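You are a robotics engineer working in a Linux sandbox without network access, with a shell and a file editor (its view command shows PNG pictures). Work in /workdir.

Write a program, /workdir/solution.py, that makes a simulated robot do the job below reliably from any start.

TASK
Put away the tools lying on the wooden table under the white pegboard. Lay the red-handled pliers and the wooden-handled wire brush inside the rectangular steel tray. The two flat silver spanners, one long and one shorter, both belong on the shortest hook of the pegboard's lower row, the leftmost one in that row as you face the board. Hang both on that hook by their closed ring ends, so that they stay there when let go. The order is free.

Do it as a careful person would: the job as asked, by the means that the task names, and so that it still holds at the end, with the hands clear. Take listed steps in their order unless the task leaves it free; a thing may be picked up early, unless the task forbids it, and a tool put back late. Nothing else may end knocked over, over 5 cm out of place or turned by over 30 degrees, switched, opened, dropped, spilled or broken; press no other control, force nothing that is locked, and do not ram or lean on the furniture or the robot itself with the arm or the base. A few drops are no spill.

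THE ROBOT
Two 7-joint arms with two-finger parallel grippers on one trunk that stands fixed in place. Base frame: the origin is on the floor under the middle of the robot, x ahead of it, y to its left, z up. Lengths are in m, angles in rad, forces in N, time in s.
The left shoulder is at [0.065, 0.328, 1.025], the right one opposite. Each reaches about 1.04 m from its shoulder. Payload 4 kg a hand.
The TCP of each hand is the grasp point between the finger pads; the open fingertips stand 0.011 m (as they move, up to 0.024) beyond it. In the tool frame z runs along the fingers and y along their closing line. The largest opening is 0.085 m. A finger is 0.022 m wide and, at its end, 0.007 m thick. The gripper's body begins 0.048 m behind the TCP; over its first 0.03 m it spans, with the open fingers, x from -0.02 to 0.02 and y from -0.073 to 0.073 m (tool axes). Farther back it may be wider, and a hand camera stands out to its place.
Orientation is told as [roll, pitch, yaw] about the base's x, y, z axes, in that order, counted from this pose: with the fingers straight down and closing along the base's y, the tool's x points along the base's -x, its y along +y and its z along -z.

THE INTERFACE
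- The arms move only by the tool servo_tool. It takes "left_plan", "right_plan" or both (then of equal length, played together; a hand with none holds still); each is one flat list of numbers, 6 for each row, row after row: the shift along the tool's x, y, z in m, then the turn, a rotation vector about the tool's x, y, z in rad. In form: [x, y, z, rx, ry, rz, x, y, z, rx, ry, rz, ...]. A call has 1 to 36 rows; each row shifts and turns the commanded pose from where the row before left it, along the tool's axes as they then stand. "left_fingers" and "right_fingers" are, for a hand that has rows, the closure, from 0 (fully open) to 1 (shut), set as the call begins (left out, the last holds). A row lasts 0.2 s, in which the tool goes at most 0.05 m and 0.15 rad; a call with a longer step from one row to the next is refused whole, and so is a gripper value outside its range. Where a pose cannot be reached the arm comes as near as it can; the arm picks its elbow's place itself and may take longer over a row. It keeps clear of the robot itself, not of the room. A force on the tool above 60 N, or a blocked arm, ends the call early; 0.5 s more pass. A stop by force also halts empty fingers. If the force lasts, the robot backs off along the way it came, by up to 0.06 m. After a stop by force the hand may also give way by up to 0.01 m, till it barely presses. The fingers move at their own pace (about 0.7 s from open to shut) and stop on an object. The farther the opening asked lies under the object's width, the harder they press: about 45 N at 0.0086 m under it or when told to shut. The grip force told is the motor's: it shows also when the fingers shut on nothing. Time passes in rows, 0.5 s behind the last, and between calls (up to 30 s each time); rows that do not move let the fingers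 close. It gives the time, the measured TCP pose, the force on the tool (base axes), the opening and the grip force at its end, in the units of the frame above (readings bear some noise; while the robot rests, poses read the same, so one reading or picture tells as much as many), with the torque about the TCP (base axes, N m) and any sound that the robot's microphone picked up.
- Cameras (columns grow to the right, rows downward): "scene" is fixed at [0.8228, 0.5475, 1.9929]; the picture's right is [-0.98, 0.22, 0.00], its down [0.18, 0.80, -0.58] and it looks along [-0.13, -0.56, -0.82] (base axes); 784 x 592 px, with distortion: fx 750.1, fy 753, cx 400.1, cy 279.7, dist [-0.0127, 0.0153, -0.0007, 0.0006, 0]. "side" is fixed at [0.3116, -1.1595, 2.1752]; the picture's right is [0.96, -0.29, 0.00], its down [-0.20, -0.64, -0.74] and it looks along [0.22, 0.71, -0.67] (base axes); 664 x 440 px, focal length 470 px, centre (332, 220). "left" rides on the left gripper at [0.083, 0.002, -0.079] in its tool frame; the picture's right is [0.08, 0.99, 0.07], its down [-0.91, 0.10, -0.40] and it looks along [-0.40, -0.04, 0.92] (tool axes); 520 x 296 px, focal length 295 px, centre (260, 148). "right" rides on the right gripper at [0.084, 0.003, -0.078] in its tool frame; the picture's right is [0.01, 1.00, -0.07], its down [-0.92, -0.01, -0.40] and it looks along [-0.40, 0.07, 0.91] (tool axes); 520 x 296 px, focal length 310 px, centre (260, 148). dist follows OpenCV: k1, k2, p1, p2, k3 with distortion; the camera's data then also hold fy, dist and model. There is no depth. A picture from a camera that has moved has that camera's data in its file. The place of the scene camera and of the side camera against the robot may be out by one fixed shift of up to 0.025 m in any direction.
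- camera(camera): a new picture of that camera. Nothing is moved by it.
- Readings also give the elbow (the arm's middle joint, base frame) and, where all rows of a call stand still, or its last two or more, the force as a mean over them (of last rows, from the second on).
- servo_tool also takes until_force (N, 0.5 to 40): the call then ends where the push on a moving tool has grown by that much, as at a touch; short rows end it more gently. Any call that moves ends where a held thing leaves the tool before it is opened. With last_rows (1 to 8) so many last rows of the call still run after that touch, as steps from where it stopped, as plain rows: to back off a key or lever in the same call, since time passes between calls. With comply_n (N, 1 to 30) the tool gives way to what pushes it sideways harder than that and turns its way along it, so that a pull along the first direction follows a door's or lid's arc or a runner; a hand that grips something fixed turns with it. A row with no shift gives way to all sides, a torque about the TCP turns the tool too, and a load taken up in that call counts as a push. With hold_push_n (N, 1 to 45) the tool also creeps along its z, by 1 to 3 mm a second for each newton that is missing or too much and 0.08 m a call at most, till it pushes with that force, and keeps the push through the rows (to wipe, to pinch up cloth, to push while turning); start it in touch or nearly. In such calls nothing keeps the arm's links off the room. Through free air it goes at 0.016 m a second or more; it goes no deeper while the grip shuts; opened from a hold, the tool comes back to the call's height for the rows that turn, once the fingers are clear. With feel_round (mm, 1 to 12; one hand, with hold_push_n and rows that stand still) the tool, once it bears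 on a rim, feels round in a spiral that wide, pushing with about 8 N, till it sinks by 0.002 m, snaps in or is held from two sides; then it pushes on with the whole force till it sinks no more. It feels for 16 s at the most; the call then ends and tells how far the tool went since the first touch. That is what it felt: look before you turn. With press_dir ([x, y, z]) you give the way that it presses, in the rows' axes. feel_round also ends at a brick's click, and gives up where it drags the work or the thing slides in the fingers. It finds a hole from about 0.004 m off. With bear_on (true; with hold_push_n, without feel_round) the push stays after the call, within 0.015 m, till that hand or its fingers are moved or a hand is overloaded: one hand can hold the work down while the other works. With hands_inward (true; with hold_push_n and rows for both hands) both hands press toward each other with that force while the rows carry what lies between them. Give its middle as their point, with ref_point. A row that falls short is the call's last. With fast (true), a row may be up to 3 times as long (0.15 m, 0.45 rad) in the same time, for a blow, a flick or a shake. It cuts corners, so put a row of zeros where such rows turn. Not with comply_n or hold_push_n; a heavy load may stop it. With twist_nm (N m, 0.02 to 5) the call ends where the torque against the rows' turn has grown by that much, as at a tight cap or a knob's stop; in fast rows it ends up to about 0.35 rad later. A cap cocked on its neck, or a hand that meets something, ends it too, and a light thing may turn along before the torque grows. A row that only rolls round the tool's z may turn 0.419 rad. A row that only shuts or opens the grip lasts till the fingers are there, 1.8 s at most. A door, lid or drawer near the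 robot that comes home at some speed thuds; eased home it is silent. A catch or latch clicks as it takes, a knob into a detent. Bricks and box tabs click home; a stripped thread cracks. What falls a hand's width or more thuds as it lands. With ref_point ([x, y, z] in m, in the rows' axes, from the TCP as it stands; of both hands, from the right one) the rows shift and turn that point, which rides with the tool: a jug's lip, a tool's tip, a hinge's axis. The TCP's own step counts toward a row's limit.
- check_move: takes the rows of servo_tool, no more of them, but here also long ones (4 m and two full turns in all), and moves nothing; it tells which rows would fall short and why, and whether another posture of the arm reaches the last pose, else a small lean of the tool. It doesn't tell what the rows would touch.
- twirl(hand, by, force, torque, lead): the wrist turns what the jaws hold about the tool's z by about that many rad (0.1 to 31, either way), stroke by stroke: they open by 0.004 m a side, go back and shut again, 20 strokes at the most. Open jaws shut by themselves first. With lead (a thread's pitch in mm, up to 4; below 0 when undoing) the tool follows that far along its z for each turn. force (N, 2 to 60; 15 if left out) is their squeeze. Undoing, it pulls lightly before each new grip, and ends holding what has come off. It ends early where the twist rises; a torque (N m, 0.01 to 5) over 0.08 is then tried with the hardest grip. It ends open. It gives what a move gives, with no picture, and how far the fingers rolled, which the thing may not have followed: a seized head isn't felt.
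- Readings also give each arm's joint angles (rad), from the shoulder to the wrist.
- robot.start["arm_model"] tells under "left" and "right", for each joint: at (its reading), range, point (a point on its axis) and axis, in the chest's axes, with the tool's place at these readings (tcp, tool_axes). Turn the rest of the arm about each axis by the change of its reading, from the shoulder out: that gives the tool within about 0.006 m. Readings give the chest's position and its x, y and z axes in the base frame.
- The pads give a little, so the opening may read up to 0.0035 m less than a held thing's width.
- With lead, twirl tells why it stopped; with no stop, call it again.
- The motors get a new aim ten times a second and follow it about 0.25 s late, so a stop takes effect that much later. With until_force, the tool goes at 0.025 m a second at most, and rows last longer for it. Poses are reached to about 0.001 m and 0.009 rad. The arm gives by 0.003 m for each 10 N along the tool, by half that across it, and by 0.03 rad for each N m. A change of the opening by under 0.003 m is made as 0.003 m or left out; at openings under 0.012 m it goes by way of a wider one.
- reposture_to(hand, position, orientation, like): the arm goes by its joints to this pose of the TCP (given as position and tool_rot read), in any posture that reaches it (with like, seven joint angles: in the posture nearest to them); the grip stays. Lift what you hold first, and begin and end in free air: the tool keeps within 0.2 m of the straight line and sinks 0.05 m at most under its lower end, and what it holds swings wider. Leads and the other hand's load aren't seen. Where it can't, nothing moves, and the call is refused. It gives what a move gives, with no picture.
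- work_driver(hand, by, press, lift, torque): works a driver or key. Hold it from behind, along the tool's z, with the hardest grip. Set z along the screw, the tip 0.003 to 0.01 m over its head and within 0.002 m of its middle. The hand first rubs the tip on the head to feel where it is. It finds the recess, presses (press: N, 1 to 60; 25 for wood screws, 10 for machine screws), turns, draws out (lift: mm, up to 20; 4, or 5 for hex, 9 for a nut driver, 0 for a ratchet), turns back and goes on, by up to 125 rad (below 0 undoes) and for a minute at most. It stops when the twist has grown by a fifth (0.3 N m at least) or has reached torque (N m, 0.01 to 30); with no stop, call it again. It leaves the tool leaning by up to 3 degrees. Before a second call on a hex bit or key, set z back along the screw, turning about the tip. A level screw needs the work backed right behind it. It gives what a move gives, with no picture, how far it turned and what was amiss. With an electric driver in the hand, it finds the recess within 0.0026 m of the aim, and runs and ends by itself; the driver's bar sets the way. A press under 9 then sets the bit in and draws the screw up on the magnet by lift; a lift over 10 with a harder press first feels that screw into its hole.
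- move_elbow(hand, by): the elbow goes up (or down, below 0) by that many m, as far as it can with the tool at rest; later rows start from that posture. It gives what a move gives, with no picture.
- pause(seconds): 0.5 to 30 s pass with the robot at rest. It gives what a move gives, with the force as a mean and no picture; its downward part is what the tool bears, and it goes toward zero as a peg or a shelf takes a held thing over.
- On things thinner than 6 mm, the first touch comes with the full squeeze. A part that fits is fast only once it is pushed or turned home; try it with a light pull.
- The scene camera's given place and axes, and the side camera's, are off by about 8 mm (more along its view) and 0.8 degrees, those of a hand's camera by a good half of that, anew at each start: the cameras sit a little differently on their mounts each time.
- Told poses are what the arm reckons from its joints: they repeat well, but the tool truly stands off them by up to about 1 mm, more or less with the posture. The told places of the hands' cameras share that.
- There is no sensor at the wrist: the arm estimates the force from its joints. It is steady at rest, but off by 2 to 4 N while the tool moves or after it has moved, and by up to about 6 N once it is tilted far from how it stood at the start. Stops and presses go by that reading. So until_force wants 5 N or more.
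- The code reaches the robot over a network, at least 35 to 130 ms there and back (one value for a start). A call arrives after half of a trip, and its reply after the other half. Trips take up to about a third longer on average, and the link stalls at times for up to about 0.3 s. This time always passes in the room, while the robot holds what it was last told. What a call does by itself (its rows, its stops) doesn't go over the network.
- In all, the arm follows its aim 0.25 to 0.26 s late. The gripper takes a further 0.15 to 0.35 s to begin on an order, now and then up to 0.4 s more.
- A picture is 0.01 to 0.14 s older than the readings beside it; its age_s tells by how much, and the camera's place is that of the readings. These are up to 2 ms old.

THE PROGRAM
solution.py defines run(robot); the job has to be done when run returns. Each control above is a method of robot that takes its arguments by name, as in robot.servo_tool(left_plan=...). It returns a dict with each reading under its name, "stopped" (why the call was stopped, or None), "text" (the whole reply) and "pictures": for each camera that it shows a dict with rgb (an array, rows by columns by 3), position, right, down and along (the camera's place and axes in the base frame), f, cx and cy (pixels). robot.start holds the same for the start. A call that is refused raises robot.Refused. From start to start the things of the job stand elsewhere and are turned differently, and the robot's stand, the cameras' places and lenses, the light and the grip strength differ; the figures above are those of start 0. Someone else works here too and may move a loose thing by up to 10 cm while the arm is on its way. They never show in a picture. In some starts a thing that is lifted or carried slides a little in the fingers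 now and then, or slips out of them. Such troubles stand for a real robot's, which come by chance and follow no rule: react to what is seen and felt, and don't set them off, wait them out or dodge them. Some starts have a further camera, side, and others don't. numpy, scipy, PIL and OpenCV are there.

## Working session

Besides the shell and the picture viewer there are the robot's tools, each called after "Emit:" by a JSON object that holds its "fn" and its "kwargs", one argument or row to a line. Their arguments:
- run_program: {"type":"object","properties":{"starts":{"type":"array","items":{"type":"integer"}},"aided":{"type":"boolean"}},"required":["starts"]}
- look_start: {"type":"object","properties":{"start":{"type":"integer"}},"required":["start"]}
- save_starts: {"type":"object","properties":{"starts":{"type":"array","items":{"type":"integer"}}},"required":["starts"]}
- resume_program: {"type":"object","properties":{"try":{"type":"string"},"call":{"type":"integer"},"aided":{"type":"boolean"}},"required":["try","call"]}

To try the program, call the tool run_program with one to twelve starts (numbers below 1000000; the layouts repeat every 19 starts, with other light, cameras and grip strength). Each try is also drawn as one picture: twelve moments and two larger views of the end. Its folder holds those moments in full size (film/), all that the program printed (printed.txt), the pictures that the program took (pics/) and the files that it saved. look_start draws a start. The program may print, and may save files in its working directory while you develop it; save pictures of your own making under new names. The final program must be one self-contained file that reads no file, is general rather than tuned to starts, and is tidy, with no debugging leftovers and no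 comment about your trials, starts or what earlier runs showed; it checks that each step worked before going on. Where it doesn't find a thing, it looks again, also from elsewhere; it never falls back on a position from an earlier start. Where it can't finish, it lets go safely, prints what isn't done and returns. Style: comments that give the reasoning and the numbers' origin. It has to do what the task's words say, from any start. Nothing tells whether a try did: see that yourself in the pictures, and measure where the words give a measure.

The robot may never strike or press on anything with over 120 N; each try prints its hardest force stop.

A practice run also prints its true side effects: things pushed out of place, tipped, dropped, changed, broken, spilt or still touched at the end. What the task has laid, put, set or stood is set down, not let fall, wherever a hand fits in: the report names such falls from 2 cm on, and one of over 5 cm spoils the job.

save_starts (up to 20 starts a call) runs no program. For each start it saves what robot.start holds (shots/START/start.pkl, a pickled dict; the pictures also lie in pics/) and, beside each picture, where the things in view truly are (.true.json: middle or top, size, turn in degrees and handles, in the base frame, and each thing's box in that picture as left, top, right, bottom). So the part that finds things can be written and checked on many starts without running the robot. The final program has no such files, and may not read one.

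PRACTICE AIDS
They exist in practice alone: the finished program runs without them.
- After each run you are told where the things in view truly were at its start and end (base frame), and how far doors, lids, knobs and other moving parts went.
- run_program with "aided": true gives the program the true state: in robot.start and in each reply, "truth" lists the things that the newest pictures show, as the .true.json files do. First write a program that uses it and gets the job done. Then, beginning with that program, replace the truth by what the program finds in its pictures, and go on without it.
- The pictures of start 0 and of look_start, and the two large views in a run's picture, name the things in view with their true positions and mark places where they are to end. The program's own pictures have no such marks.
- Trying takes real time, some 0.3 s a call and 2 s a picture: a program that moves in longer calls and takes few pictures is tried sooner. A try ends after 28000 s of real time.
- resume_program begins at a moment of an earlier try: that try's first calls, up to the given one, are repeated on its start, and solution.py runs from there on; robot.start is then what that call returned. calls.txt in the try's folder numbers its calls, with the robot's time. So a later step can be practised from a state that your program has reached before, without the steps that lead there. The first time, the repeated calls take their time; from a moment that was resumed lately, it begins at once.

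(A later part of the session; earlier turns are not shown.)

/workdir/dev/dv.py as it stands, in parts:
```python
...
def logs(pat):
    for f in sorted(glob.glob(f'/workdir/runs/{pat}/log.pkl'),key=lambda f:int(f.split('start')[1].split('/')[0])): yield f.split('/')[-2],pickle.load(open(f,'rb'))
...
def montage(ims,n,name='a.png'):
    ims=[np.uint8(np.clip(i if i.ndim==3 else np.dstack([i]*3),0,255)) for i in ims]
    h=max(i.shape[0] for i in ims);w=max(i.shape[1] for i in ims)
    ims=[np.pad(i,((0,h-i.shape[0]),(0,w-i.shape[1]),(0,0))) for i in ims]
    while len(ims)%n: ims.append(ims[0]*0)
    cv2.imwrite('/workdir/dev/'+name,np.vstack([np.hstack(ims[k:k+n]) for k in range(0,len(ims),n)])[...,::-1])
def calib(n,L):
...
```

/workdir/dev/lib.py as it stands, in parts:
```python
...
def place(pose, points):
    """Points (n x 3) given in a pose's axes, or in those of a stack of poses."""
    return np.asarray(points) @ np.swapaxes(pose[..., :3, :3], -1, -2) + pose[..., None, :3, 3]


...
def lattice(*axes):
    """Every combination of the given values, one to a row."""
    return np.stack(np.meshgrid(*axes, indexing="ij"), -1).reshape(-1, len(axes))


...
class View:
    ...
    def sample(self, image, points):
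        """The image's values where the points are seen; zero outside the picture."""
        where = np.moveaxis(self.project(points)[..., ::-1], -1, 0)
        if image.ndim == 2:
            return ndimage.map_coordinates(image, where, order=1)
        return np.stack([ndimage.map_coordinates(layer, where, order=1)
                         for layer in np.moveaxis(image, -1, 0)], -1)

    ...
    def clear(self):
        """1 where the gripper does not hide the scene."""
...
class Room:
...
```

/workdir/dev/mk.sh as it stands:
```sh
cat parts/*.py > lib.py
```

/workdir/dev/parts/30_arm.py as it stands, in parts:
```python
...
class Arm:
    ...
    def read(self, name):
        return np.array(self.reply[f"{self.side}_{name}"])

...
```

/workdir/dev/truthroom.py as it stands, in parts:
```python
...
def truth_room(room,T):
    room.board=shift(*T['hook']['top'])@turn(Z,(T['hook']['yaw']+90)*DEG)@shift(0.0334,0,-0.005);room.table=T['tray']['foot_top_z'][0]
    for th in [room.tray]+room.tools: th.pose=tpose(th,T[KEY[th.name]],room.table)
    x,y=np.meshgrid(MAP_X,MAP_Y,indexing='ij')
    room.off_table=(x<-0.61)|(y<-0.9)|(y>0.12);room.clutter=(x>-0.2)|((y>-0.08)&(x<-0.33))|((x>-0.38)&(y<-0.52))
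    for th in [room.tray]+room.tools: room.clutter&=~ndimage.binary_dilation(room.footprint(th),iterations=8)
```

```bash
cd /workdir/dev; cat parts/50_things.py parts/60_room.py
```

```text
# --------------------------------------------------------------------------------------
# The things. Outlines are in mm, read off close pictures that were rectified to the table;
# x runs along a thing, from its middle, and z = 0 is what it lies on.
# --------------------------------------------------------------------------------------


def both_sides(*lines):
    return [np.multiply(line, [1, side]) for line in lines for side in (1, -1)]


def arc(x, radius, first=0, last=180, y=0):
    angles = np.linspace(first, last, 19) * DEG
    return np.column_stack([x + radius * np.cos(angles), y + radius * np.sin(angles)])


def along_lines(lines, spacing, level=None):
    """Evenly spaced points (m) on polylines (mm), and the lines' directions there."""
    points, directions = [], []
    for line in lines:
        line = np.array(line if level is None else [(*point, level) for point in line]) / 1000
        run = np.r_[0, np.cumsum(np.linalg.norm(np.diff(line, axis=0), axis=1))]
        stops = np.linspace(0, run[-1], int(run[-1] / spacing) + 2)
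        ends = np.column_stack([np.interp(stops, run, values) for values in line.T])
        points.append((ends[1:] + ends[:-1]) / 2)
        directions.append(unit(np.diff(ends, axis=0)))
    return np.vstack(points), np.vstack(directions)


class Shape:
    """A thing as it looks from above while it lies on one of its faces."""

    def __init__(self, outline, level, top, colours, holds=(), fingertips=0):
        self.points, self.directions = along_lines(outline, 0.002, level)
        self.level, self.top = level / 1000, top / 1000  # heights of the outline, of the top
        self.colours = {colour: along_lines(lines, 0.004, level)[0]
                        for colour, lines in colours.items()}
        self.holds = np.array(holds) / 1000  # x and width of places to grip, the balanced first
        self.fingertips = fingertips / 1000  # how high they stay over the table


class Thing:
    def __init__(self, name, *shapes):
        self.name, self.shapes = name, shapes
        self.shape, self.pose, self.scale = shapes[0], None, 1.0

    @property
    def outline(self):
        return self.shape.points * self.scale


class Spanner(Thing):
    """A combination spanner, with its ring towards +x."""

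    def __init__(self, name, ring, head, shaft, thickness):
        (x, outer, inner), (head_x, head_radius) = ring, head
        outline = both_sides(arc(x, outer), arc(x, inner), shaft, arc(head_x, head_radius, 40, 125))
        steel = both_sides(arc(x, (outer + inner) / 2), np.multiply(shaft, [1, 0.4]),
                           arc(head_x, 0.72 * head_radius, 0, 125))
        holds = [(at, 2 * np.interp(at, *np.transpose(shaft))) for at in (-3, -18, 12)]
        super().__init__(name, Shape(outline, 0.65 * thickness, thickness, {"steel": steel}, holds))
        self.sizes = np.array([x, outer, inner, thickness]) / 1000
        self.shaft = shaft

    @property
    def ring(self):
        x, _, _, thickness = self.sizes * self.scale
        return shift(x, 0, thickness / 2)


def the_tray():
    rim = np.vstack([[(148, 0)], arc(138, 10, 0, 90, 98), arc(-138, 10, 90, 180, 98), [(-148, 0)]])
    floor = [[(-110, y), (110, y)] for y in (-70, 0, 70)]
    return Thing("tray", Shape(both_sides(rim), 44, 45, {"steel": floor}))


def the_brush():
    back = [(-134, 0), (-131, 8), (-122, 12), (-90, 12), (-20, 10), (-8, 10.5), (12, 14.5),
            (118, 14.5), (129, 11), (134, 0)]
    holds = [(25, 29), (50, 29), (-25, 20), (75, 29), (-50, 21)]
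    return Thing("wire brush", Shape(both_sides(back), 33, 40,
                                     {"orange": both_sides([(-115, 4), (125, 6)])}, holds, 14))


def the_pliers():
    handle = [(-86, 20), (-82, 26.5), (-50, 26.5), (-20, 24.5), (0, 22.5), (11, 23), (16, 18),
              (14, 8), (7, 6), (-2, 9), (-30, 12.5), (-60, 14.5), (-82, 14.5), (-86, 20)]
    head = [(16, 17.5), (34, 11), (45, 12.5), (66, 12.5), (86, 6), (86, 0)]
    colours = {"red": both_sides([(-80, 20.5), (-40, 19.5), (10, 14.5)])}
    return Thing("pliers", Shape(both_sides(handle, head), 9, 18, colours, [(5, 48)], 1))


def the_spanners():
    long = [(-86, 17), (-70, 13.7), (-40, 12.3), (0, 11.5), (70, 11), (90, 11.5), (101, 13)]
    short = [(-71, 13), (-58, 10.8), (-33, 9.7), (0, 9.1), (58, 8.6), (74, 8.9), (83, 10)]
    return (Spanner("long spanner", (115, 17.5, 11.6), (-107, 25.5), long, 14),
            Spanner("short spanner", (94.5, 13.7, 9), (-88, 19.7), short, 11))


# --------------------------------------------------------------------------------------
# The room: what is known of the board, the table and the things on it.
# --------------------------------------------------------------------------------------

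PRONG_Y = 0.011
TRAY_FLOOR = 0.002
CELL = 0.0025
# The map of the table, in the hook's axes: generous about a table as wide as the board.
MAP_X, MAP_Y = np.arange(-0.8, 0, CELL), np.arange(-1.15, 0.35, CELL)


class Room:
    def __init__(self):
        self.board = None  # on the board at the hook; x into the board, y to the left, z up
        self.table = 0.8  # the height of its top; a usual one, until it is measured
        self.tray, self.spanners = the_tray(), the_spanners()
        self.tools = [the_brush(), the_pliers(), *self.spanners]
        self.clutter = self.off_table = None

    @property
    def ground(self):
        """The hook's axes, lowered to the table."""
        return shift(z=self.table - self.board[2, 3]) @ self.board

    def cells(self, points):
        x, y, _ = np.moveaxis(within(self.board, points), -1, 0)
        return tuple(np.clip(np.rint((v - axis[0]) / CELL).astype(int), 0, len(axis) - 1)
                     for v, axis in ((x, MAP_X), (y, MAP_Y)))

    def footprint(self, thing, filled=True):
        mask = np.zeros((len(MAP_X), len(MAP_Y)), np.uint8)
        rows, columns = self.cells(place(thing.pose, thing.outline))
        mask[rows, columns] = 1
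        if filled:  # all things are symmetric, so strokes from the outline to the axis fill them
            for share in np.linspace(0, 1, 90):
                mask[self.cells(place(thing.pose, thing.outline * [1, share, 1]))] = 1
        return mask > 0

    def lying(self, but):
        return [tool for tool in self.tools if tool is not but and tool.pose is not None]

    def obstacles(self, but):
        """For each obstacle, the map of the distance from it, and its height. The clutter
        near the tools (stones, a scoop) is up to 35 mm high."""
        found = [(self.footprint(tool), tool.shape.top) for tool in self.lying(but)]
        found += [(self.footprint(self.tray, False), self.tray.shape.top), (self.clutter, 0.035)]
        return [(ndimage.distance_transform_edt(~mask) * CELL, top) for mask, top in found]

    def bare_distance(self, but):
        taken = [self.footprint(thing) for thing in [self.tray, *self.lying(but)]]
        return ndimage.distance_transform_edt(~np.any([self.clutter, self.off_table, *taken], 0)) * CELL

    def lies_in_tray(self, tool):
        if tool.pose is None:
            return False
        points = within(self.tray.pose, place(tool.pose, tool.outline))
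        return (np.abs(points) < np.abs(self.tray.outline).max(0))[:, :2].all()
```

```bash
cd /workdir/dev; cat parts/70_plan.py
```

```text
# --------------------------------------------------------------------------------------
# Planning. A grip is the tool's pose in the thing's axes; it has to suit both the place
# where the thing lies and the place where it is to go.
# --------------------------------------------------------------------------------------

# The way of a ring's middle onto a prong: x and z in the hook's axes, and how far the ring
# leans towards the board. It first lies nearly square to the upturned tip, then rounds the
# bend and comes upright.
THREADING = np.array([(-0.095, 0.06, 50), (-0.0675, 0.0345, 50), (-0.058, 0.0205, 50),
                      (-0.0534, 0.011, 48), (-0.0484, 0.004, 34), (-0.042, 0.002, 20)])


def fingertip(opening):
    """How far the fingers stand beyond the TCP: they swing on links 57 mm long."""
    return FINGERTIP - 0.057 + np.sqrt(0.057**2 - (opening / 2 - 0.0063) ** 2)


class Grip:
    """Fingers closed across a thing at x, the hand leaning along it, the camera towards +x
    or (flipped) towards -x. With a positive lean the camera is on top."""

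    def __init__(self, thing, x, width, lean, flipped, cost, hangs=False):
        self.width, self.opening = width * thing.scale, width * thing.scale + 0.018
        self.cost, self.hangs = cost, hangs
        # The pad's part that touches is under where its middle line is 15 mm over its tip.
        ahead = (0.015 - PAD * abs(np.sin(lean))) / np.cos(lean) - fingertip(self.width)
        self.pose = (shift(x * thing.scale, 0, thing.shape.fingertips + 0.015)
                     @ turn(Z, np.pi * flipped) @ turn(Y, -lean) @ turn(X, np.pi) @ shift(z=ahead))
        half = self.opening / 2
        tip, root = (half + 0.007, fingertip(self.opening)), (half + 0.03, -0.028)
        finger = np.linspace([(-PAD, *tip), (PAD, *tip)], [(-0.018, *root), (0.018, *root)], 8)
        corners = np.vstack([  # of the finger's back, the knuckles, the plug box and the camera
            *finger,
            lattice([-0.02, 0.02], [0, 0.025, 0.05, 0.07], [-0.048, -0.08]),
            lattice([-0.063], [0, 0.02], [-0.075, -0.095, -0.115]),
            lattice([0.07, 0.11], [0, 0.045], [-0.075, -0.11])])
        self.corners = place(self.pose, np.vstack([corners, corners * [1, -1, 1]]))


def carrying_grips(thing):
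    holds = thing.shape.holds
    return [Grip(thing, x, width, lean * DEG, flipped, (lean / 35) ** 2 + 20 * abs(x - holds[0, 0]))
            for x, width in holds for lean in (-22, 0, 18, 33, 45) for flipped in (0, 1)]


def hanging_grips(spanner, arm):
    """Grips that point the fingers at the ring, so that the hand is about level at the hook
    and its camera sees the ring. Only the fingers' corners reach the flat shaft, and they
    bear about 0.09 N m: so the grip stays within 25 mm of the point of balance."""
    grips = []
    for x, lean in lattice([0, 0.006, 0.012, 0.017], [42, 46, 50]):
        x *= (0.014 / spanner.shape.top) ** 2  # the lighter one may be held farther out
        grip = Grip(spanner, x, spanner.shape.holds[2, 1], lean * DEG, 0, 0, hangs=True)
        rim = place(spanner.ring, [[spanner.sizes[1], 0, spanner.shape.top / 2]])[0]
        _, down, depth = within(grip.pose @ arm.mount @ arm.mount_error, rim)
        hidden = max(0, -down - depth * arm.half_view + 0.012)  # with room for it to slip
        grip.cost = 150 * hidden + 30 * x * (spanner.shape.top / 0.014) ** 2 + (lean - 42) / 40
        grips.append(grip)
    return grips


def above(poses):
    """Paths from over the clutter down to these poses."""
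    return np.stack([shift(z=ABOVE_CLUTTER) @ poses, poses], -3)


def tightness(gap):
    """The cost of a gap: nothing from 2 cm on, and steeply more under 6 mm, which is what
    seeing and moving may be off by together."""
    return 3 * np.clip(1 - gap / 0.02, 0, 1) ** 2 + 40 * np.clip(1 - gap / 0.006, 0, 1) ** 2


class Planner:
    """Finds the next move of one thing: to its goal, or else to a better place on the table."""

    def __init__(self, room, thing):
        self.room, self.thing = room, thing
        self.obstacles = room.obstacles(but=thing)

    def gap(self, poses, points):
        points = place(poses, points)
        cells, height = self.room.cells(points), points[..., 2] - self.room.table
        return np.min([np.maximum(distance[cells], height - top).min(-1)
                       for distance, top in self.obstacles], 0)

    def cost_at(self, arm, grip, poses):
        """What it costs to take or leave the thing at each of these poses."""
        return (grip.cost + arm.kin.effort(above(poses @ grip.pose))
                + tightness(self.gap(poses, grip.corners)))

    @cached_property
    def in_tray(self):
        """Poses in the tray, and their costs. The first tool keeps to one long side, which
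        leaves the other side to the second."""
        tray, outline = self.room.tray, self.thing.outline[::3]
        x, y, angle = lattice(np.arange(-48, 49, 12) / 1000, np.arange(-72, 73, 12) / 1000,
                              np.arange(0, 360, 7.5) * DEG).T
        local = shift(x, y, TRAY_FLOOR) @ turn(Z, angle)
        inside = (np.abs(tray.outline).max(0) - np.abs(place(local, outline)))[..., :2].min((1, 2))
        keep = inside > 0.011  # the walls slope in by 5 mm
        poses, y = tray.pose @ local[keep], y[keep]
        gap = np.minimum(inside[keep] - 0.005, self.gap(poses, outline))
        costs = tightness(gap)
        if not any(self.room.lies_in_tray(other) for other in self.room.tools
                   if other is not self.thing):
            costs += 250 * np.clip(0.042 - np.abs(y), 0, None)
        poses, costs = poses[gap > 0.004], costs[gap > 0.004]
        # Setting a tool down on one edge gains 9 cm of reach; from 16 degrees it settles flat.
        half = self.thing.shape.holds[0, 1] / 2
        rise = shift(z=max(0.28 * half, 0.28 * (half + 0.017) - self.thing.shape.fingertips))
        return (np.vstack([poses, *(poses @ rise @ turn(X, side * 16 * DEG) for side in (1, -1))]),
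                np.r_[costs, costs + 2.5, costs + 2.5])

    @cached_property
    def on_table(self):
        """Poses on bare parts of the table, and their costs."""
        x, y, angle = lattice(np.arange(-0.6, -0.15, 0.04), np.arange(-0.9, 0.2, 0.04),
                              np.arange(0, 360, 20) * DEG).T
        poses = self.room.ground @ shift(x, y) @ turn(Z, angle)
        gap = self.room.bare_distance(self.thing)[
            self.room.cells(place(poses, self.thing.outline[::4]))].min(-1)
        best = np.argsort(-gap)[:300]
        best = best[gap[best] > 0.012]
        return poses[best], tightness(gap[best] / 2)

    def onto_hook(self, ring):
        """The tool's poses that hang a ring, given in the tool's axes. Two rings don't fit
        side by side, so the long spanner goes deep onto the left prong and the short one
        stays at the front of the right prong."""
        outer, inner = self.thing.sizes[1:3]
        deep = self.thing is self.room.spanners[0]
        # Halfway between touching its own prong with the hole and the other with the rim.
        y = (1 if deep else -1) * max(PRONG_Y, (outer + inner) / 2 - 0.0005)
        x, z, lean = np.vstack([THREADING, (-0.02 if deep else -0.04, 0.001, 6)]).T
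        return (self.room.board @ shift(x, y, z) @ turn(Y, (lean - 90) * DEG)
                @ np.linalg.inv(ring))

    def to_goal(self, arm, grip):
        """The cost of bringing the thing to its goal in this grip, and its pose in the tray."""
        if grip.hangs:
            path = self.onto_hook(np.linalg.inv(grip.pose) @ self.thing.ring)
            return arm.kin.effort(np.array([[arm.in_free_air(path[0]), *path]]))[0], None
        poses, costs = self.in_tray
        if not len(poses):
            raise Trouble(f"there is no room for the {self.thing.name} in the tray")
        # Postures are dear to compute, so only for the roomiest of the poses in reach.
        rough = costs + tightness(self.gap(poses, grip.corners))
        rough += 1000 * (arm.kin.spare_reach(above(poses @ grip.pose)).min(-1) < 0.007)
        few = np.argsort(rough)[:80]
        total = costs[few] + self.cost_at(arm, grip, poses[few]) - grip.cost
        return total.min(), poses[few[total.argmin()]]

    def next_move(self, arms):
        """The arm, the grip and the thing's next pose (None for the hook)."""
        thing, here = self.thing, self.thing.pose[None]
        last = [(arm, grip, *self.to_goal(arm, grip)) for arm in arms for grip in
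                (hanging_grips(thing, arm) if isinstance(thing, Spanner) else carrying_grips(thing))]
        last = [move for move in last if np.isfinite(move[2])]
        moves = [(cost + self.cost_at(arm, grip, here)[0], arm, grip, goal)
                 for arm, grip, cost, goal in last]
        detour = 6 + min((move[2] + move[1].cost for move in last), default=np.inf)
        if min((move[0] for move in moves), default=0) > detour and len(self.on_table[0]):
            stops, costs = self.on_table
            onward = 6 + costs + np.min([cost + self.cost_at(arm, grip, stops)
                                         for arm, grip, cost, _ in last], 0)
            for arm in arms:
                for grip in carrying_grips(thing):
                    taking = self.cost_at(arm, grip, here)[0]
                    if np.isfinite(taking):
                        total = taking + self.cost_at(arm, grip, stops) - grip.cost + onward
                        moves.append((total.min(), arm, grip, stops[total.argmin()]))
        best = min(moves, key=lambda move: move[0], default=[np.inf])
        if not np.isfinite(best[0]):
            raise Trouble(f"no grip brings the {thing.name} to its place")
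        self.cost = best[0]  # DEV
        return best[1:]
```

```bash
cd /workdir/dev; cat e9.py expbase.py truthroom.py dv.py util.py
```

```text
AHEAD=np.array([0,-0.5,0,2.1,0,-0.35,0.])
class Job:
    def __init__(s,robot):
        s.robot=robot;s.room=Room();s.arms=[Arm(robot,h,s.room) for h in ('left','right')];s.busy=None;s.T=truth(robot.start['truth'])
    def use(s,arm):
        if s.busy not in (None,arm):
            s.busy.move(s.busy.in_free_air(s.busy.aim))
            if not s.busy.swing(PARKED): print('NOPARK',s.busy.read('joint angles'))
        s.busy=arm;return arm
    def pic(s,a,tag):
        time.sleep(0.2);c=pic(a,tag);s.T.update(c['truth']);c['all']=dict(s.T);return c
    def best(s,a,C,pref,tag):
        s.use(a);P=C@np.linalg.inv(a.mount);c=pref+a.kin.effort(np.stack([a.in_free_air(P),P],1))
        if not np.isfinite(c.min()): print('no view',tag);return
        if not a.travel(P[c.argmin()]): print('missed',tag,a.side,a.want.round(1),(a.read('joint angles')-a.want).round(1),a.reply['stopped'])
        s.pic(a,tag)
    def near(s,p): return min(s.arms,key=lambda a:np.linalg.norm(a.kin.shoulder-p))
    def down(s,p,dist,tag,a=None,az=None):
        u,e=lattice(np.arange(-180,180,30)*DEG,np.array([-85,-75,-65,-55])*DEG).T;az=heading(s.room.board) if az is None else az
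        s.best(a or s.near(p),gaze(p,dist,az+u,e)@turn(X,-6*DEG),2*np.sin(u)**2+4*(e+85*DEG)**2,tag)
    def survey(s):
        l,r=s.arms;room=s.room
        for a in (r,l): s.use(a);a.reposture(a.kin.forward(UNFOLDED)[0],UNFOLDED)
        for az in (0.45,-0.15,-0.75): l.swing(AHEAD+[az,0,0,0,0,0,0]);s.pic(l,'ahead')
        s.T.update(pic(l,'fixed','scene')['truth']);LOG.pop()
        T=s.T;H=room.board=shift(*T['hook']['top'])@turn(Z,(T['hook']['yaw']+90)*DEG)@shift(0.0334,0,-0.005);yaw=heading(H)
        hang=s.near(H[:3,3])
        for a in s.arms:
            sh=within(H,a.kin.shoulder);aim=place(H,[[0,-0.13 if a is hang else np.clip(sh[1],-0.55,-0.15),0]])[0]
            d=(aim-a.kin.shoulder)*[1,1,0];az=np.arctan2(d[1],d[0]);az=yaw+0.8*(az-yaw);D=max(0.4,np.linalg.norm(d)-0.8)
            for daz,el,roll in ((-0.25,0.15,-0.8),(-0.2,-0.3,0),(0.25,-0.3,0.8),(0.2,0.15,0)):
                ds=D+np.arange(0,0.4,0.03);s.best(a,gaze(aim,ds,az+daz,el,roll),ds*10,'board')
            if a is hang:
                for daz,el,roll in ((0.45,-0.15,0),(0,-0.5,0.4),(-0.45,-0.15,0),(0,0.3,-0.3)):
                    ds,u,w=lattice(0.2+np.arange(0,0.2,0.02),[-.3,-.15,0,.15,.3],[-.4,0,.4]).T;s.best(a,gaze(place(H,[[-0.03,0,0]])[0],ds,yaw+daz+u,el,roll)@turn(Y,w),ds*30+8*abs(u)+abs(w),'hook')
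            for x,y in ((-0.35,-0.05),(-0.5,-0.25),(-0.33,-0.4),(-0.5,-0.55),(-0.45,-0.78)):
                p=place(room.ground,[[x,y,0]])[0]
                if s.near(p) is a: s.down(p,0.48,'table')
        LOG[0]['T']=dict(T);truth_room(room,T);print('survey',a.reply['t'])
    def find(s,th):
        t=s.T[KEY[th.name]];old=th.pose;th.pose=tpose(th,t,s.room.table);d=np.linalg.norm((old-th.pose)[:2,3])
        if d>0.008: print('   MOVED',th.name,round(d,3))
        return d<0.008
    def step(s,th):
        room=s.room;k=KEY[th.name];out=[]
        s.down(th.pose[:3,3],0.32,k,az=heading(th.pose)+np.pi/2);s.find(th)
        p=Planner(room,th);a,g,goal=p.next_move(s.arms);s.use(a);G=th.pose@g.pose
        out.append('%s %s %.0f'%(k,a.side[0],np.arcsin(g.pose[2,0])/DEG))
        def rep(tag):
            t=truth(a.reply['truth']).get(k);F=a.pose@held
            if t:
                d=within(F,np.array(t['centre']))-c0;e=t['tilt']-np.arccos(min(1,F[2,2]))/DEG
                out.append('%s x%.0f z%.0f a%.0f'%(tag,d[0]*1e3,d[2]*1e3,e) if np.abs(d).max()>0.002 or abs(e)>2.2 else '')
            if a.read('width')<0.005: out.append('LOST@%.0f %s'%(a.reply['t'],(a.reply['stopped'] or '')[-40:]));raise Trouble('lost')
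        try:
            if not a.travel(shift(z=0.1)@G,G): raise Trouble('no travel %s %s'%(a.want.round(1),a.read('joint angles').round(1)))
            s.pic(a,k+' hover')
            if not s.find(th): return
            G=th.pose@g.pose;a.move(shift(z=0.045)@G,opening=g.opening);a.move(shift(z=0.008)@G,until_force=12)
            if th.shape.fingertips==0: a.move(shift(z=-0.01)@G,speed=0.0075,until_force=6)
            else: a.move(G,until_force=8)
            a.move(opening=0,rest=5);c=s.pic(a,k+' closed');th.pose=tpose(th,s.T[k],room.table);held=np.linalg.inv(a.pose)@th.pose;c0=within(th.pose,np.array(s.T[k]['centre']))
            out.append('w%.1f F%.0f'%(a.read('width')*1e3,a.read('finger_force')));a.load=place(held,th.outline[::10])
            a.move(shift(z=0.02)@a.aim,speed=0.03);a.move(a.in_free_air(a.aim));rep('up')
            if goal is not None:
                E=goal@np.linalg.inv(held);ok=a.travel(shift(z=0.13)@E,E);rep('over')
                if not ok: raise Trouble('no travel2 %s %s'%(a.want.round(1),a.read('joint angles').round(1)))
                s.pic(a,k+' over');s.find(room.tray);a.move(shift(z=0.05)@E);a.move(shift(z=-0.003)@E,until_force=8);out.append('dz%.0f'%((a.pose-E)[2,3]*1e3))
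                a.move(opening=g.opening,rest=3);a.load=a.load[:0];a.move(shift(z=0.06)@a.aim,speed=0.08);th.pose=goal;a.move(a.in_free_air(a.aim),opening=WIDEST)
                if room.lies_in_tray(th):
                    s.down(room.tray.pose[:3,3],0.42,'tray',a,heading(room.tray.pose)+np.pi/2);s.find(th);out.append('tilt%d'%s.T[k]['tilt']);return True
                return
            def measure(tag):
                t=s.pic(a,k+' '+tag)['truth'][k];F=a.pose@held
                F=F@turn(Y,np.arcsin(F[2,0])-t['tilt']*DEG);F[:3,3]=t['centre'];LOG[-1]['held']=held
                return p.onto_hook(np.linalg.inv(a.pose)@F@shift(th.sizes[0]))
            ok=a.travel(*p.onto_hook(held@th.ring));rep('pre')
            if not ok: raise Trouble('no travel3 %s %s'%(a.want.round(1),a.read('joint angles').round(1)))
            a.move(measure('pre')[1],speed=0.04);W=measure('entry');ok=a.move(*W[1:],speed=0.025,until_force=10);rep('on%d'%ok);measure('on')
            ok=a.move(shift(z=-0.018)@a.aim,speed=0.0075,until_force=6);rep('bear%d dz%.0f'%(not ok,(a.pose-W[-1])[2,3]*1e3))
            a.move(opening=0.036,rest=5);a.load=a.load[:0];a.move(a.aim@shift(z=-0.07),speed=0.05);s.pic(a,k+' back');a.move(opening=WIDEST,rest=1)
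            u=np.array([-.4,.4]);s.best(a,gaze(place(room.board,[[-0.03,0,-0.11]])[0],0.38,heading(room.board)+u,-0.1),0*u,'hung')
            out.append(str((within(room.board,np.array(s.T[k]['centre']))*1e3).round()));th.pose=None;return True
        except Trouble as e:
            out.append(str(e));a.load=a.load[:0];a.move(opening=WIDEST,rest=1);s.down(th.pose[:3,3],0.5,'lost');s.T.update(pic(a,'fixed','scene')['truth']);LOG.pop();s.find(th)
            if abs(s.T[k]['centre'][2]-room.table)>0.025: th.pose=None;return True
        finally: print(' | '.join(filter(None,out)))
def run(robot):
    j=Job(robot)
    try:
        j.survey();j.down(j.room.tray.pose[:3,3],0.42,'tray',az=heading(j.room.tray.pose)+np.pi/2)
        for th in j.room.tools:
            for n in range(5):
                if j.step(th): break
    finally: pickle.dump(LOG,open('log.pkl','wb'))
import pickle,time
def truth(l):
    o={}
    for t in l or []:
        n=t['name']
        if n=='spanner': n='long' if t['size'][0]>0.24 else 'short'
        if 'hook' in n: n='hook'
        o[{'sample tray':'tray','wire brush':'brush'}.get(n,n)]=t
    return o
LOG=[]
def pic(s,tag='',cam=None):
    cam=cam or s.side;r=s.robot.camera(camera=cam);c=dict(r['pictures'][cam]);c['tag']=tag;c['cam']=cam;c['tool']=s.pose;c['width']=float(s.read('width'))
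    c['truth']=truth(r.get('truth'));LOG.append(c);return c
class Room0: board=None;table=None
KEY={'wire brush':'brush','pliers':'pliers','long spanner':'long','short spanner':'short','tray':'tray'}
def tpose(th,t,z):
    k=KEY[th.name]
    return shift(*t['centre'][:2],z)@turn(Z,t['yaw']*DEG+(np.pi if k in('long','short') else 0))@shift(0,0.0075 if k=='pliers' else 0)
def truth_room(room,T):
    room.board=shift(*T['hook']['top'])@turn(Z,(T['hook']['yaw']+90)*DEG)@shift(0.0334,0,-0.005);room.table=T['tray']['foot_top_z'][0]
    for th in [room.tray]+room.tools: th.pose=tpose(th,T[KEY[th.name]],room.table)
    x,y=np.meshgrid(MAP_X,MAP_Y,indexing='ij')
    room.off_table=(x<-0.61)|(y<-0.9)|(y>0.12);room.clutter=(x>-0.2)|((y>-0.08)&(x<-0.33))|((x>-0.38)&(y<-0.52))
    for th in [room.tray]+room.tools: room.clutter&=~ndimage.binary_dilation(room.footprint(th),iterations=8)
from lib import *
import pickle,glob,sys
np.set_printoptions(precision=2,suppress=True,linewidth=200)
def logs(pat):
    for f in sorted(glob.glob(f'/workdir/runs/{pat}/log.pkl'),key=lambda f:int(f.split('start')[1].split('/')[0])): yield f.split('/')[-2],pickle.load(open(f,'rb'))
def V(c,E=np.eye(4)): return View(c,E,c['tool'],c['width'])
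def HK(T): return shift(*T['hook']['top'])@turn(Z,(T['hook']['yaw']+90)*DEG)
def montage(ims,n,name='a.png'):
    ims=[np.uint8(np.clip(i if i.ndim==3 else np.dstack([i]*3),0,255)) for i in ims]
    h=max(i.shape[0] for i in ims);w=max(i.shape[1] for i in ims)
    ims=[np.pad(i,((0,h-i.shape[0]),(0,w-i.shape[1]),(0,0))) for i in ims]
    while len(ims)%n: ims.append(ims[0]*0)
    cv2.imwrite('/workdir/dev/'+name,np.vstack([np.hstack(ims[k:k+n]) for k in range(0,len(ims),n)])[...,::-1])
def calib(n,L):
    import os
    f=f'/workdir/runs/{n}/cal.pkl'
    if not os.path.exists(f):
        H=HK(L[0]['T']);o={}
        for h in ('left','right'):
            k=[i for i,c in enumerate(L) if c['cam']==h and c['tag'] in('board','hook')];vs=[V(L[i]) for i in k]
            try: E,P,S=adjust(vs,H@shift(0.033,-0.3))
            except Exception as e: print(n,h,e);E,P,S=np.eye(4),None,None
            o[h]=(E,P,S,{i:v.pose for i,v in zip(k,vs)})
        pickle.dump(o,open(f,'wb'))
    o=pickle.load(open(f,'rb'));vs=[]
    for i,c in enumerate(L):
        if c['cam'] not in o: continue
        v=V(c,o[c['cam']][0]);v.pose=o[c['cam']][3].get(i,v.pose);v.tag=c['tag'];v.cam=c['cam'];v.truth=c['truth'];v.c=c;vs.append(v)
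    return o,vs
def TP(t,z): return shift(*t['centre'][:2],z)@turn(Z,t['yaw']*DEG)
import json,glob,pickle,cv2,numpy as np
def load(i):
    d=pickle.load(open(f'/workdir/shots/{i}/start.pkl','rb'))
    seen={}
    for f in glob.glob(f'/workdir/shots/{i}/pics/*.true.json'):
        for t in json.load(open(f))['things']:
            n=t['name']
            if n=='spanner': n='long' if t['size'][0]>0.24 else 'short'
            if 'hook' in n: n='hook'
            n={'sample tray':'tray','wire brush':'brush'}.get(n,n)
            seen[n]=t
    return d,seen
def proj(c,P):
    P=np.atleast_2d(P)-np.array(c['position'])
    x=P@np.array(c['right']);y=P@np.array(c['down']);z=P@np.array(c['along'])
    x=x/z;y=y/z
    if 'dist' in c:
        k1,k2,p1,p2,k3=c['dist'];r=x*x+y*y
        g=1+k1*r+k2*r*r+k3*r**3
        x,y=x*g+2*p1*x*y+p2*(r+2*x*x),y*g+p1*(r+2*y*y)+2*p2*x*y
    return np.c_[c['f']*x+c['cx'],c.get('fy',c['f'])*y+c['cy']]
```

```bash
cd /workdir/dev; sh mk.sh; cat > t6.py <<'E'
from dv import *
for n,L in logs('020_start40'):
    o,vs=calib(n,L)
    print([(i,v.cam[0],v.tag) for i,v in enumerate(vs)])
    montage([v.rgb for v in vs if v.tag in('ahead','table','hook')],3)
E
python t6.py
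```

```text
[(0, 'l', 'ahead'), (1, 'l', 'ahead'), (2, 'l', 'ahead'), (3, 'l', 'board'), (4, 'l', 'board'), (5, 'l', 'board'), (6, 'l', 'board'), (7, 'l', 'hook'), (8, 'l', 'hook'), (9, 'l', 'hook'), (10, 'l', 'hook'), (11, 'l', 'table'), (12, 'l', 'table'), (13, 'l', 'table'), (14, 'l', 'table'), (15, 'l', 'table'), (16, 'r', 'board'), (17, 'r', 'board'), (18, 'r', 'board'), (19, 'r', 'board'), (20, 'l', 'tray'), (21, 'l', 'brush'), (22, 'l', 'brush hover'), (23, 'l', 'brush closed'), (24, 'l', 'brush over'), (25, 'l', 'tray'), (26, 'l', 'pliers'), (27, 'l', 'pliers hover'), (28, 'l', 'pliers closed'), (29, 'l', 'pliers over'), (30, 'l', 'tray'), (31, 'l', 'long'), (32, 'r', 'long hover'), (33, 'r', 'long closed'), (34, 'r', 'long over'), (35, 'l', 'long'), (36, 'l', 'long hover'), (37, 'l', 'long closed'), (38, 'l', 'long pre'), (39, 'l', 'long entry'), (40, 'l', 'long on'), (41, 'l', 'long back'), (42, 'l', 'hung'), (43, 'l', 'short'), (44, 'l', 'short hover'), (45, 'l', 'short closed'), (46, 'l', 'short over'), (47, 'l', 'short'), (48, 'l', 'short hover'), (49, 'l', 'short closed'), (50, 'l', 'short pre'), (51, 'l', 'short entry'), (52, 'l', 'short on'), (53, 'l', 'short back'), (54, 'l', 'hung')]
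```

View /workdir/dev/a.png

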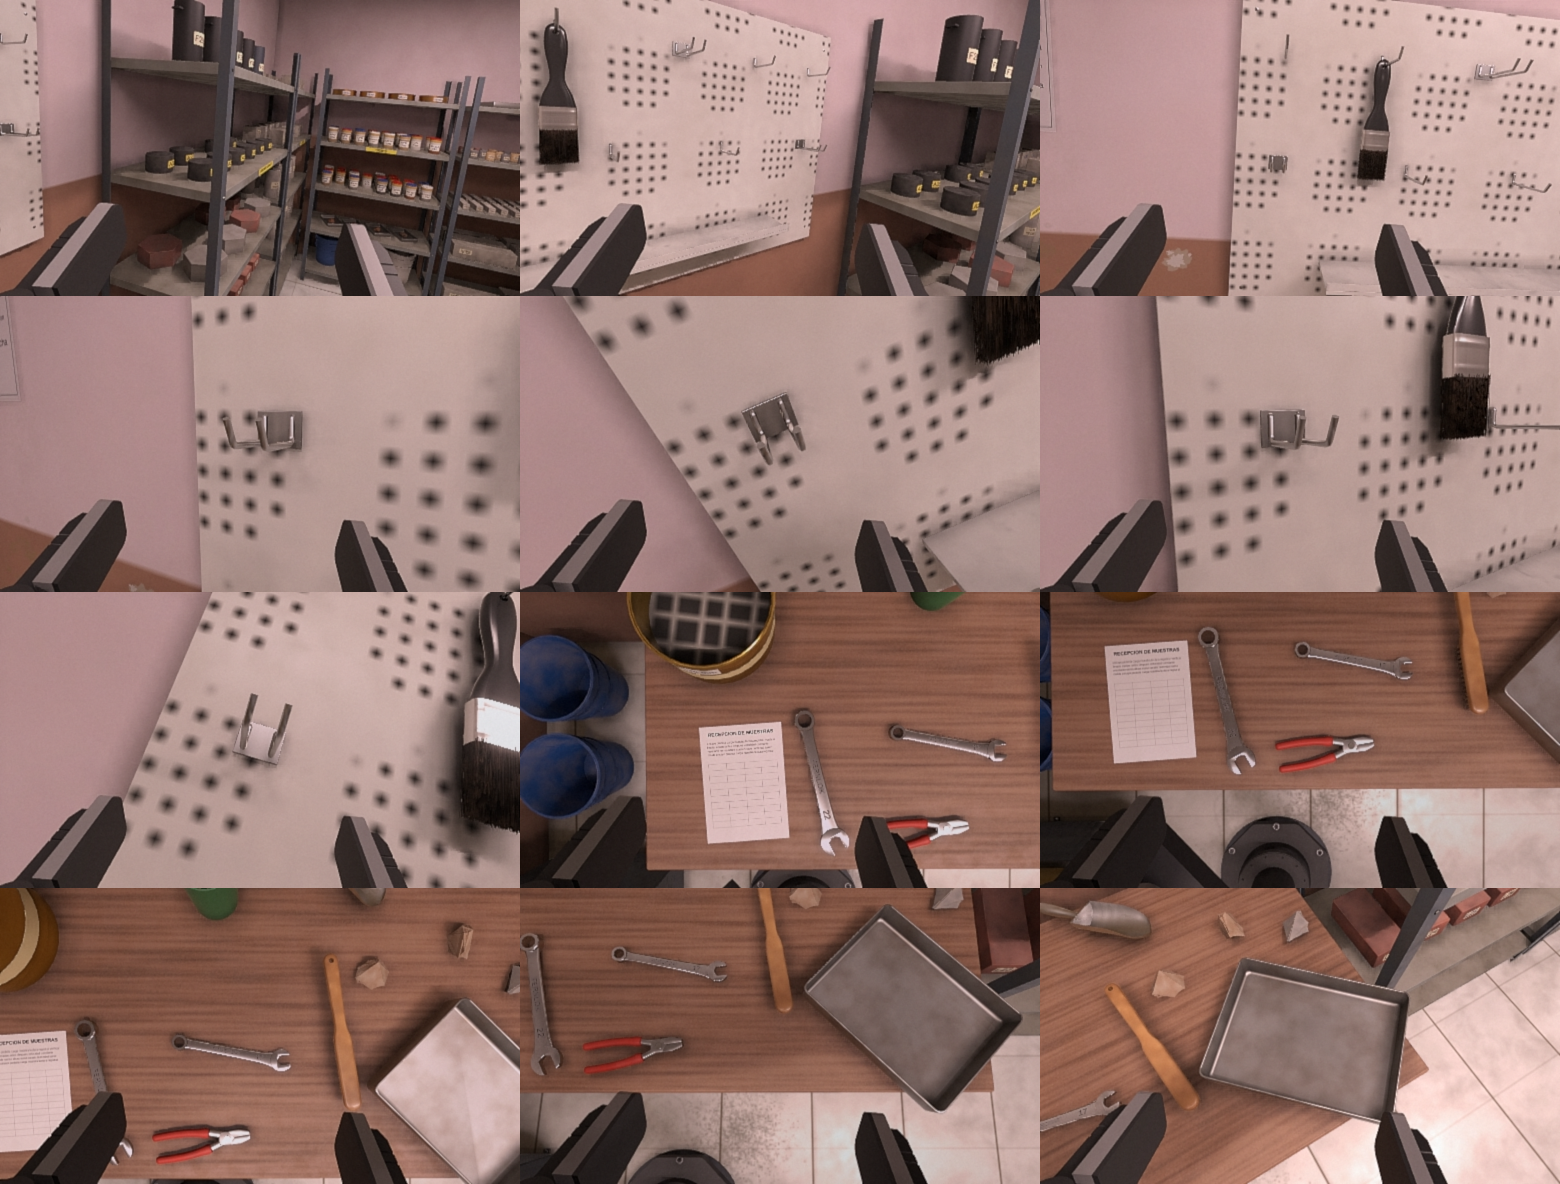

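```bash
cd /workdir/dev; cat > t6.py <<'E'
from dv import *
for n,L in logs('020_start40'):
    o,vs=calib(n,L)
    montage([vs[i].rgb for i in (22,23,24,27,28,29,36,37,38,39,40,41,42,52,54)],3)
E
python t6.py
```

```text
(no output)
```

View /workdir/dev/a.png

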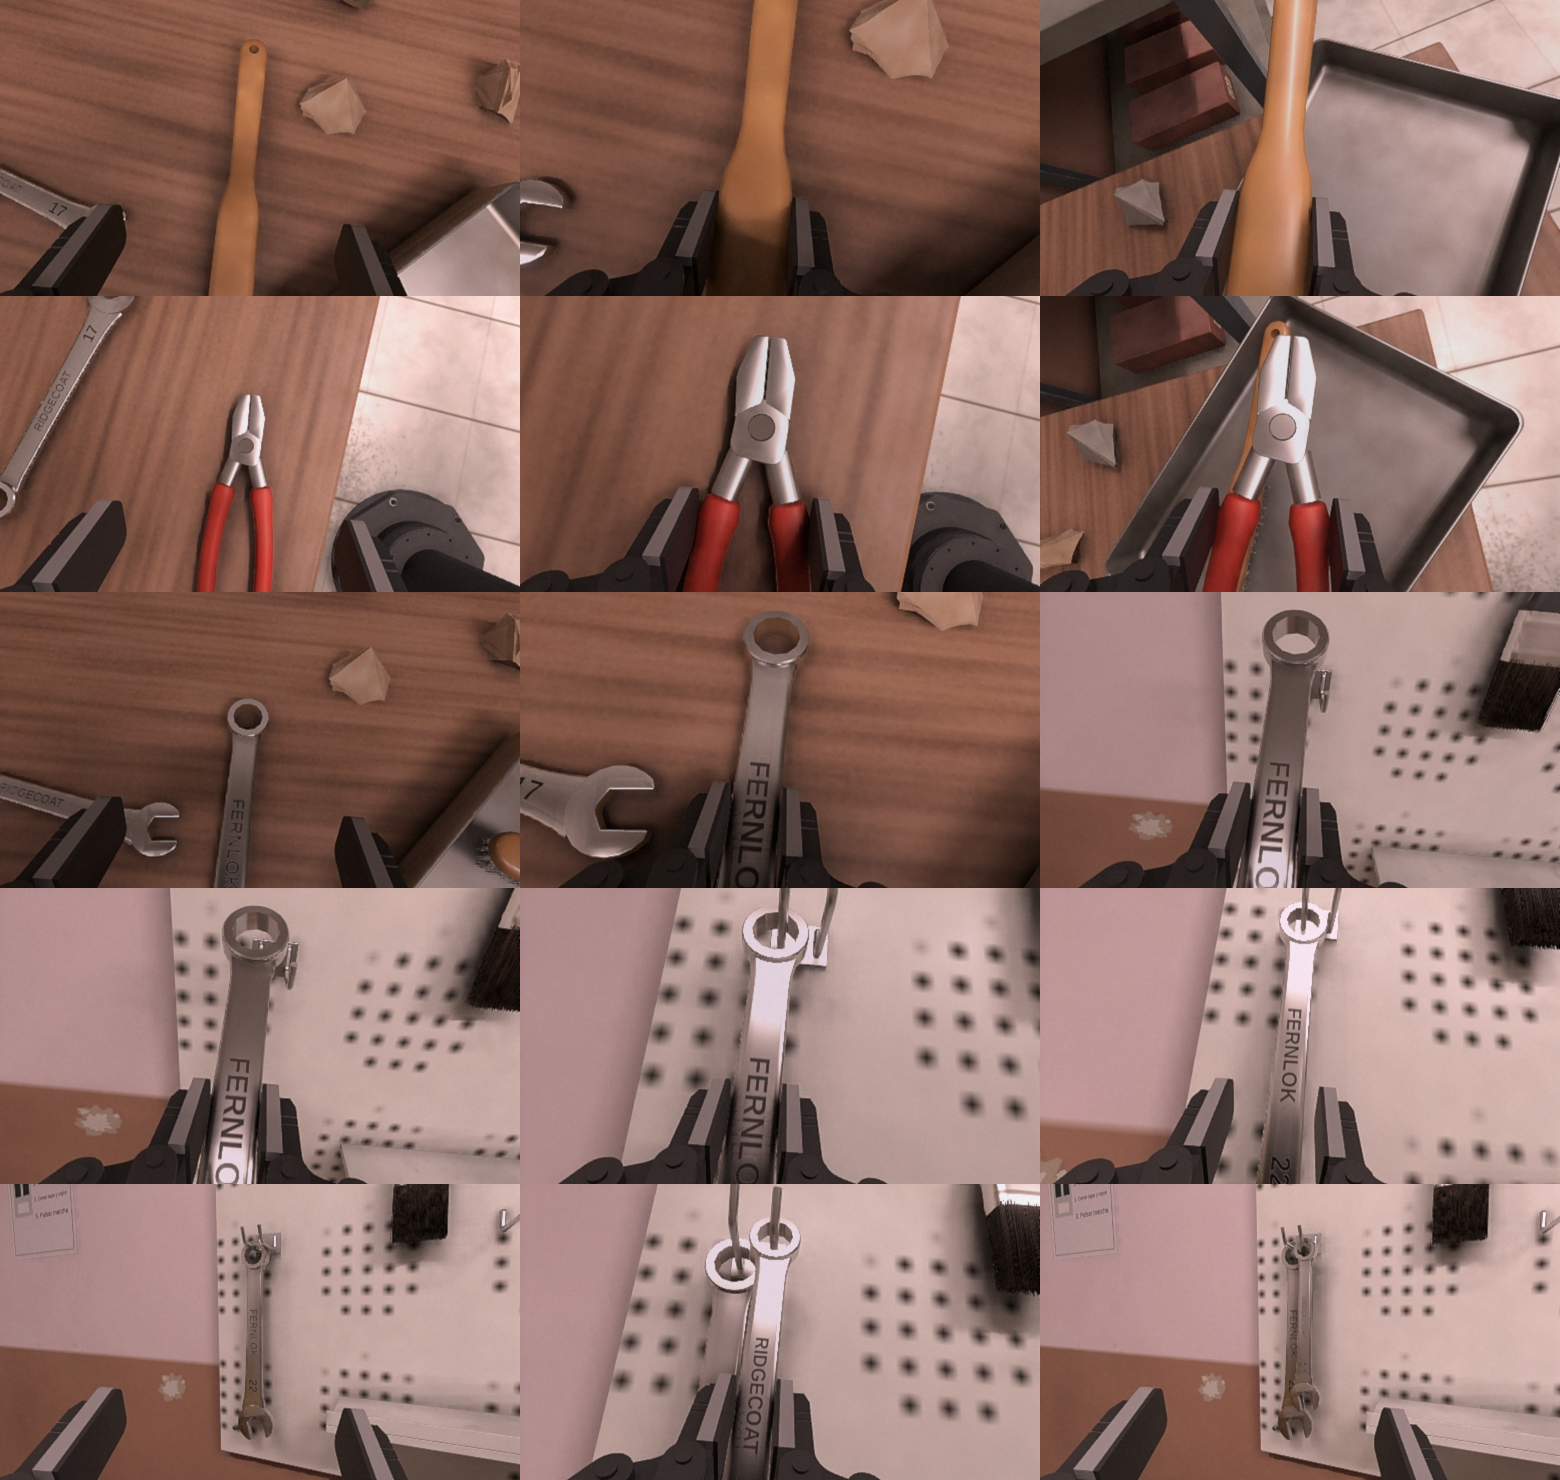

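```bash
cd /workdir/dev; cat >> dv.py <<'E'
exec(open('/workdir/dev/truthroom.py').read())
E
cat > t7.py <<'E'
from dv import *
def uv(rgb):
    l=np.log(rgb+4);return np.stack([l[...,0]-l[...,1],l[...,1]-l[...,2]],-1)
for n,L in [*logs('020_*'),*logs('014_*')]:
    o,vs=calib(n,L);room=Room();truth_room(room,L[0]['T'])
    for cam in ('left','right'):
        tv=[v for v in vs if v.cam==cam and v.tag=='table']
        if not tv: continue
        w=[v.sample(v.rgb*v.clear[...,None],place(room.board,lattice([0],np.arange(-.6,.05,.02),np.arange(-.15,.15,.02)))) for v in vs if v.cam==cam and v.tag=='board']
        w=np.vstack(w);w=np.median(uv(w[w.min(1)>5]),0);out=[n[4:],cam[0],'white',w]
        def st(P):
            s=np.vstack([v.sample(v.rgb*v.clear[...,None],P) for v in tv]);s=s[s.max(1)>5]
            if len(s)<5: return '-'
            s=uv(s)-w;return '%.2f %.2f(%.2f %.2f)'%(*np.median(s,0),*(np.diff(np.percentile(s,[16,84],axis=0),axis=0)[0]/2))
        out+=['wood',st(place(room.ground,lattice(np.arange(-.58,-.2,.02),np.arange(-.8,.1,.02),[0])))]
        for th in [room.tray]+room.tools[:3]:
            for k,P in th.shape.colours.items(): out+=[th.name[:4],st(place(th.pose,P))]
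        print(*out)
E
time python t7.py
```

```text
start40 l white [0.16 0.04] wood 0.23 0.15(0.12 0.08) tray 0.02 0.00(0.02 0.02) wire 0.27 0.38(0.02 0.03) plie 0.85 0.09(0.07 0.02) long 0.04 0.02(0.02 0.02)
start41 l white [0.09 0.11] wood 0.18 0.16(0.10 0.10) tray 0.01 0.03(0.01 0.01) wire 0.25 0.31(0.02 0.02) plie 0.82 0.13(0.05 0.02) long 0.02 -0.00(0.02 0.02)
start41 r white [0.01 0.06] wood 0.20 0.15(0.11 0.08) tray 0.00 0.02(0.01 0.02) wire 0.28 0.30(0.03 0.04) plie 0.87 0.05(0.04 0.01) long 0.03 0.02(0.02 0.03)
start42 l white [0.09 0.07] wood 0.18 0.27(0.10 0.15) tray -0.01 0.00(0.01 0.01) wire 0.23 0.43(0.02 0.06) plie 0.68 0.07(0.04 0.01) long 0.00 -0.00(0.03 0.03)
start42 r white [0.03 0.15] wood 0.18 0.24(0.09 0.12) tray -0.00 0.01(0.01 0.01) wire 0.22 0.37(0.02 0.04) plie 0.65 0.06(0.05 0.01) long 0.02 0.03(0.02 0.02)
start43 l white [ 0.06 -0.02] wood 0.21 0.20(0.12 0.11) tray -0.01 0.01(0.01 0.01) wire 0.29 0.27(0.02 0.03) plie 0.80 0.01(0.08 0.01) long 0.01 0.02(0.01 0.02)
start43 r white [0.04 0.06] wood 0.22 0.22(0.12 0.11) tray 0.00 0.02(0.01 0.01) wire 0.30 0.29(0.01 0.02) plie 0.87 0.04(0.05 0.03) long -
start47 l white [0.09 0.03] wood 0.17 0.20(0.10 0.12) tray -0.00 0.02(0.01 0.02) wire 0.25 0.24(0.02 0.03) plie 0.77 -0.01(0.08 0.01) long 0.01 0.02(0.03 0.03)
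start47 r white [0.05 0.06] wood 0.18 0.25(0.10 0.14) tray 0.00 0.02(0.01 0.02) wire 0.28 0.32(0.02 0.03) plie 0.92 0.09(0.06 0.03) long 0.02 0.04(0.02 0.02)
start48 l white [ 0.07 -0.05] wood 0.16 0.21(0.10 0.11) tray -0.00 0.02(0.01 0.01) wire 0.25 0.30(0.02 0.03) plie 0.76 0.20(0.06 0.03) long 0.00 0.00(0.03 0.03)
start48 r white [0.09 0.05] wood 0.18 0.18(0.10 0.09) tray -0.01 0.03(0.01 0.01) wire 0.27 0.26(0.02 0.02) plie 0.89 0.11(0.09 0.03) long 0.01 0.02(0.04 0.04)
start51 l white [0.04 0.03] wood 0.21 0.17(0.12 0.11) tray -0.00 0.00(0.01 0.01) wire 0.29 0.23(0.04 0.05) plie 0.80 -0.03(0.06 0.02) long 0.01 -0.00(0.02 0.02)
start51 r white [-0.    0.09] wood 0.20 0.15(0.11 0.09) tray -0.00 0.00(0.01 0.01) wire 0.27 0.23(0.01 0.02) plie 0.81 -0.02(0.08 0.01) long 0.02 0.00(0.02 0.03)
start53 l white [-0.05 -0.04] wood 0.14 0.15(0.08 0.09) tray -0.01 0.01(0.02 0.02) wire 0.21 0.32(0.02 0.02) plie 0.80 0.01(0.05 0.01) long 0.01 0.00(0.02 0.02)
start53 r white [ 0.05 -0.09] wood 0.16 0.20(0.09 0.11) tray -0.01 0.02(0.01 0.02) wire 0.24 0.46(0.01 0.01) plie 0.96 0.17(0.04 0.02) long 0.01 0.03(0.07 0.08)
start1 l white [-0.03  0.03] wood 0.15 0.17(0.08 0.10) tray -0.01 0.00(0.01 0.01) wire 0.20 0.30(0.02 0.04) plie 0.73 -0.05(0.04 0.01) long 0.01 -0.01(0.01 0.02)
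start1 r white [ 0.02 -0.01] wood 0.19 0.21(0.10 0.11) tray -0.01 0.01(0.01 0.02) wire 0.25 0.39(0.01 0.02) plie 0.89 -0.09(0.06 0.01) long 0.02 0.01(0.01 0.02)
start11 r white [0.08 0.06] wood 0.15 0.23(0.09 0.13) tray -0.00 0.01(0.01 0.02) wire 0.24 0.40(0.02 0.04) plie 0.90 0.03(0.08 0.02) long 0.02 0.01(0.02 0.02)
real	0m7.352s
user	0m11.970s
sys	0m0.544s
```

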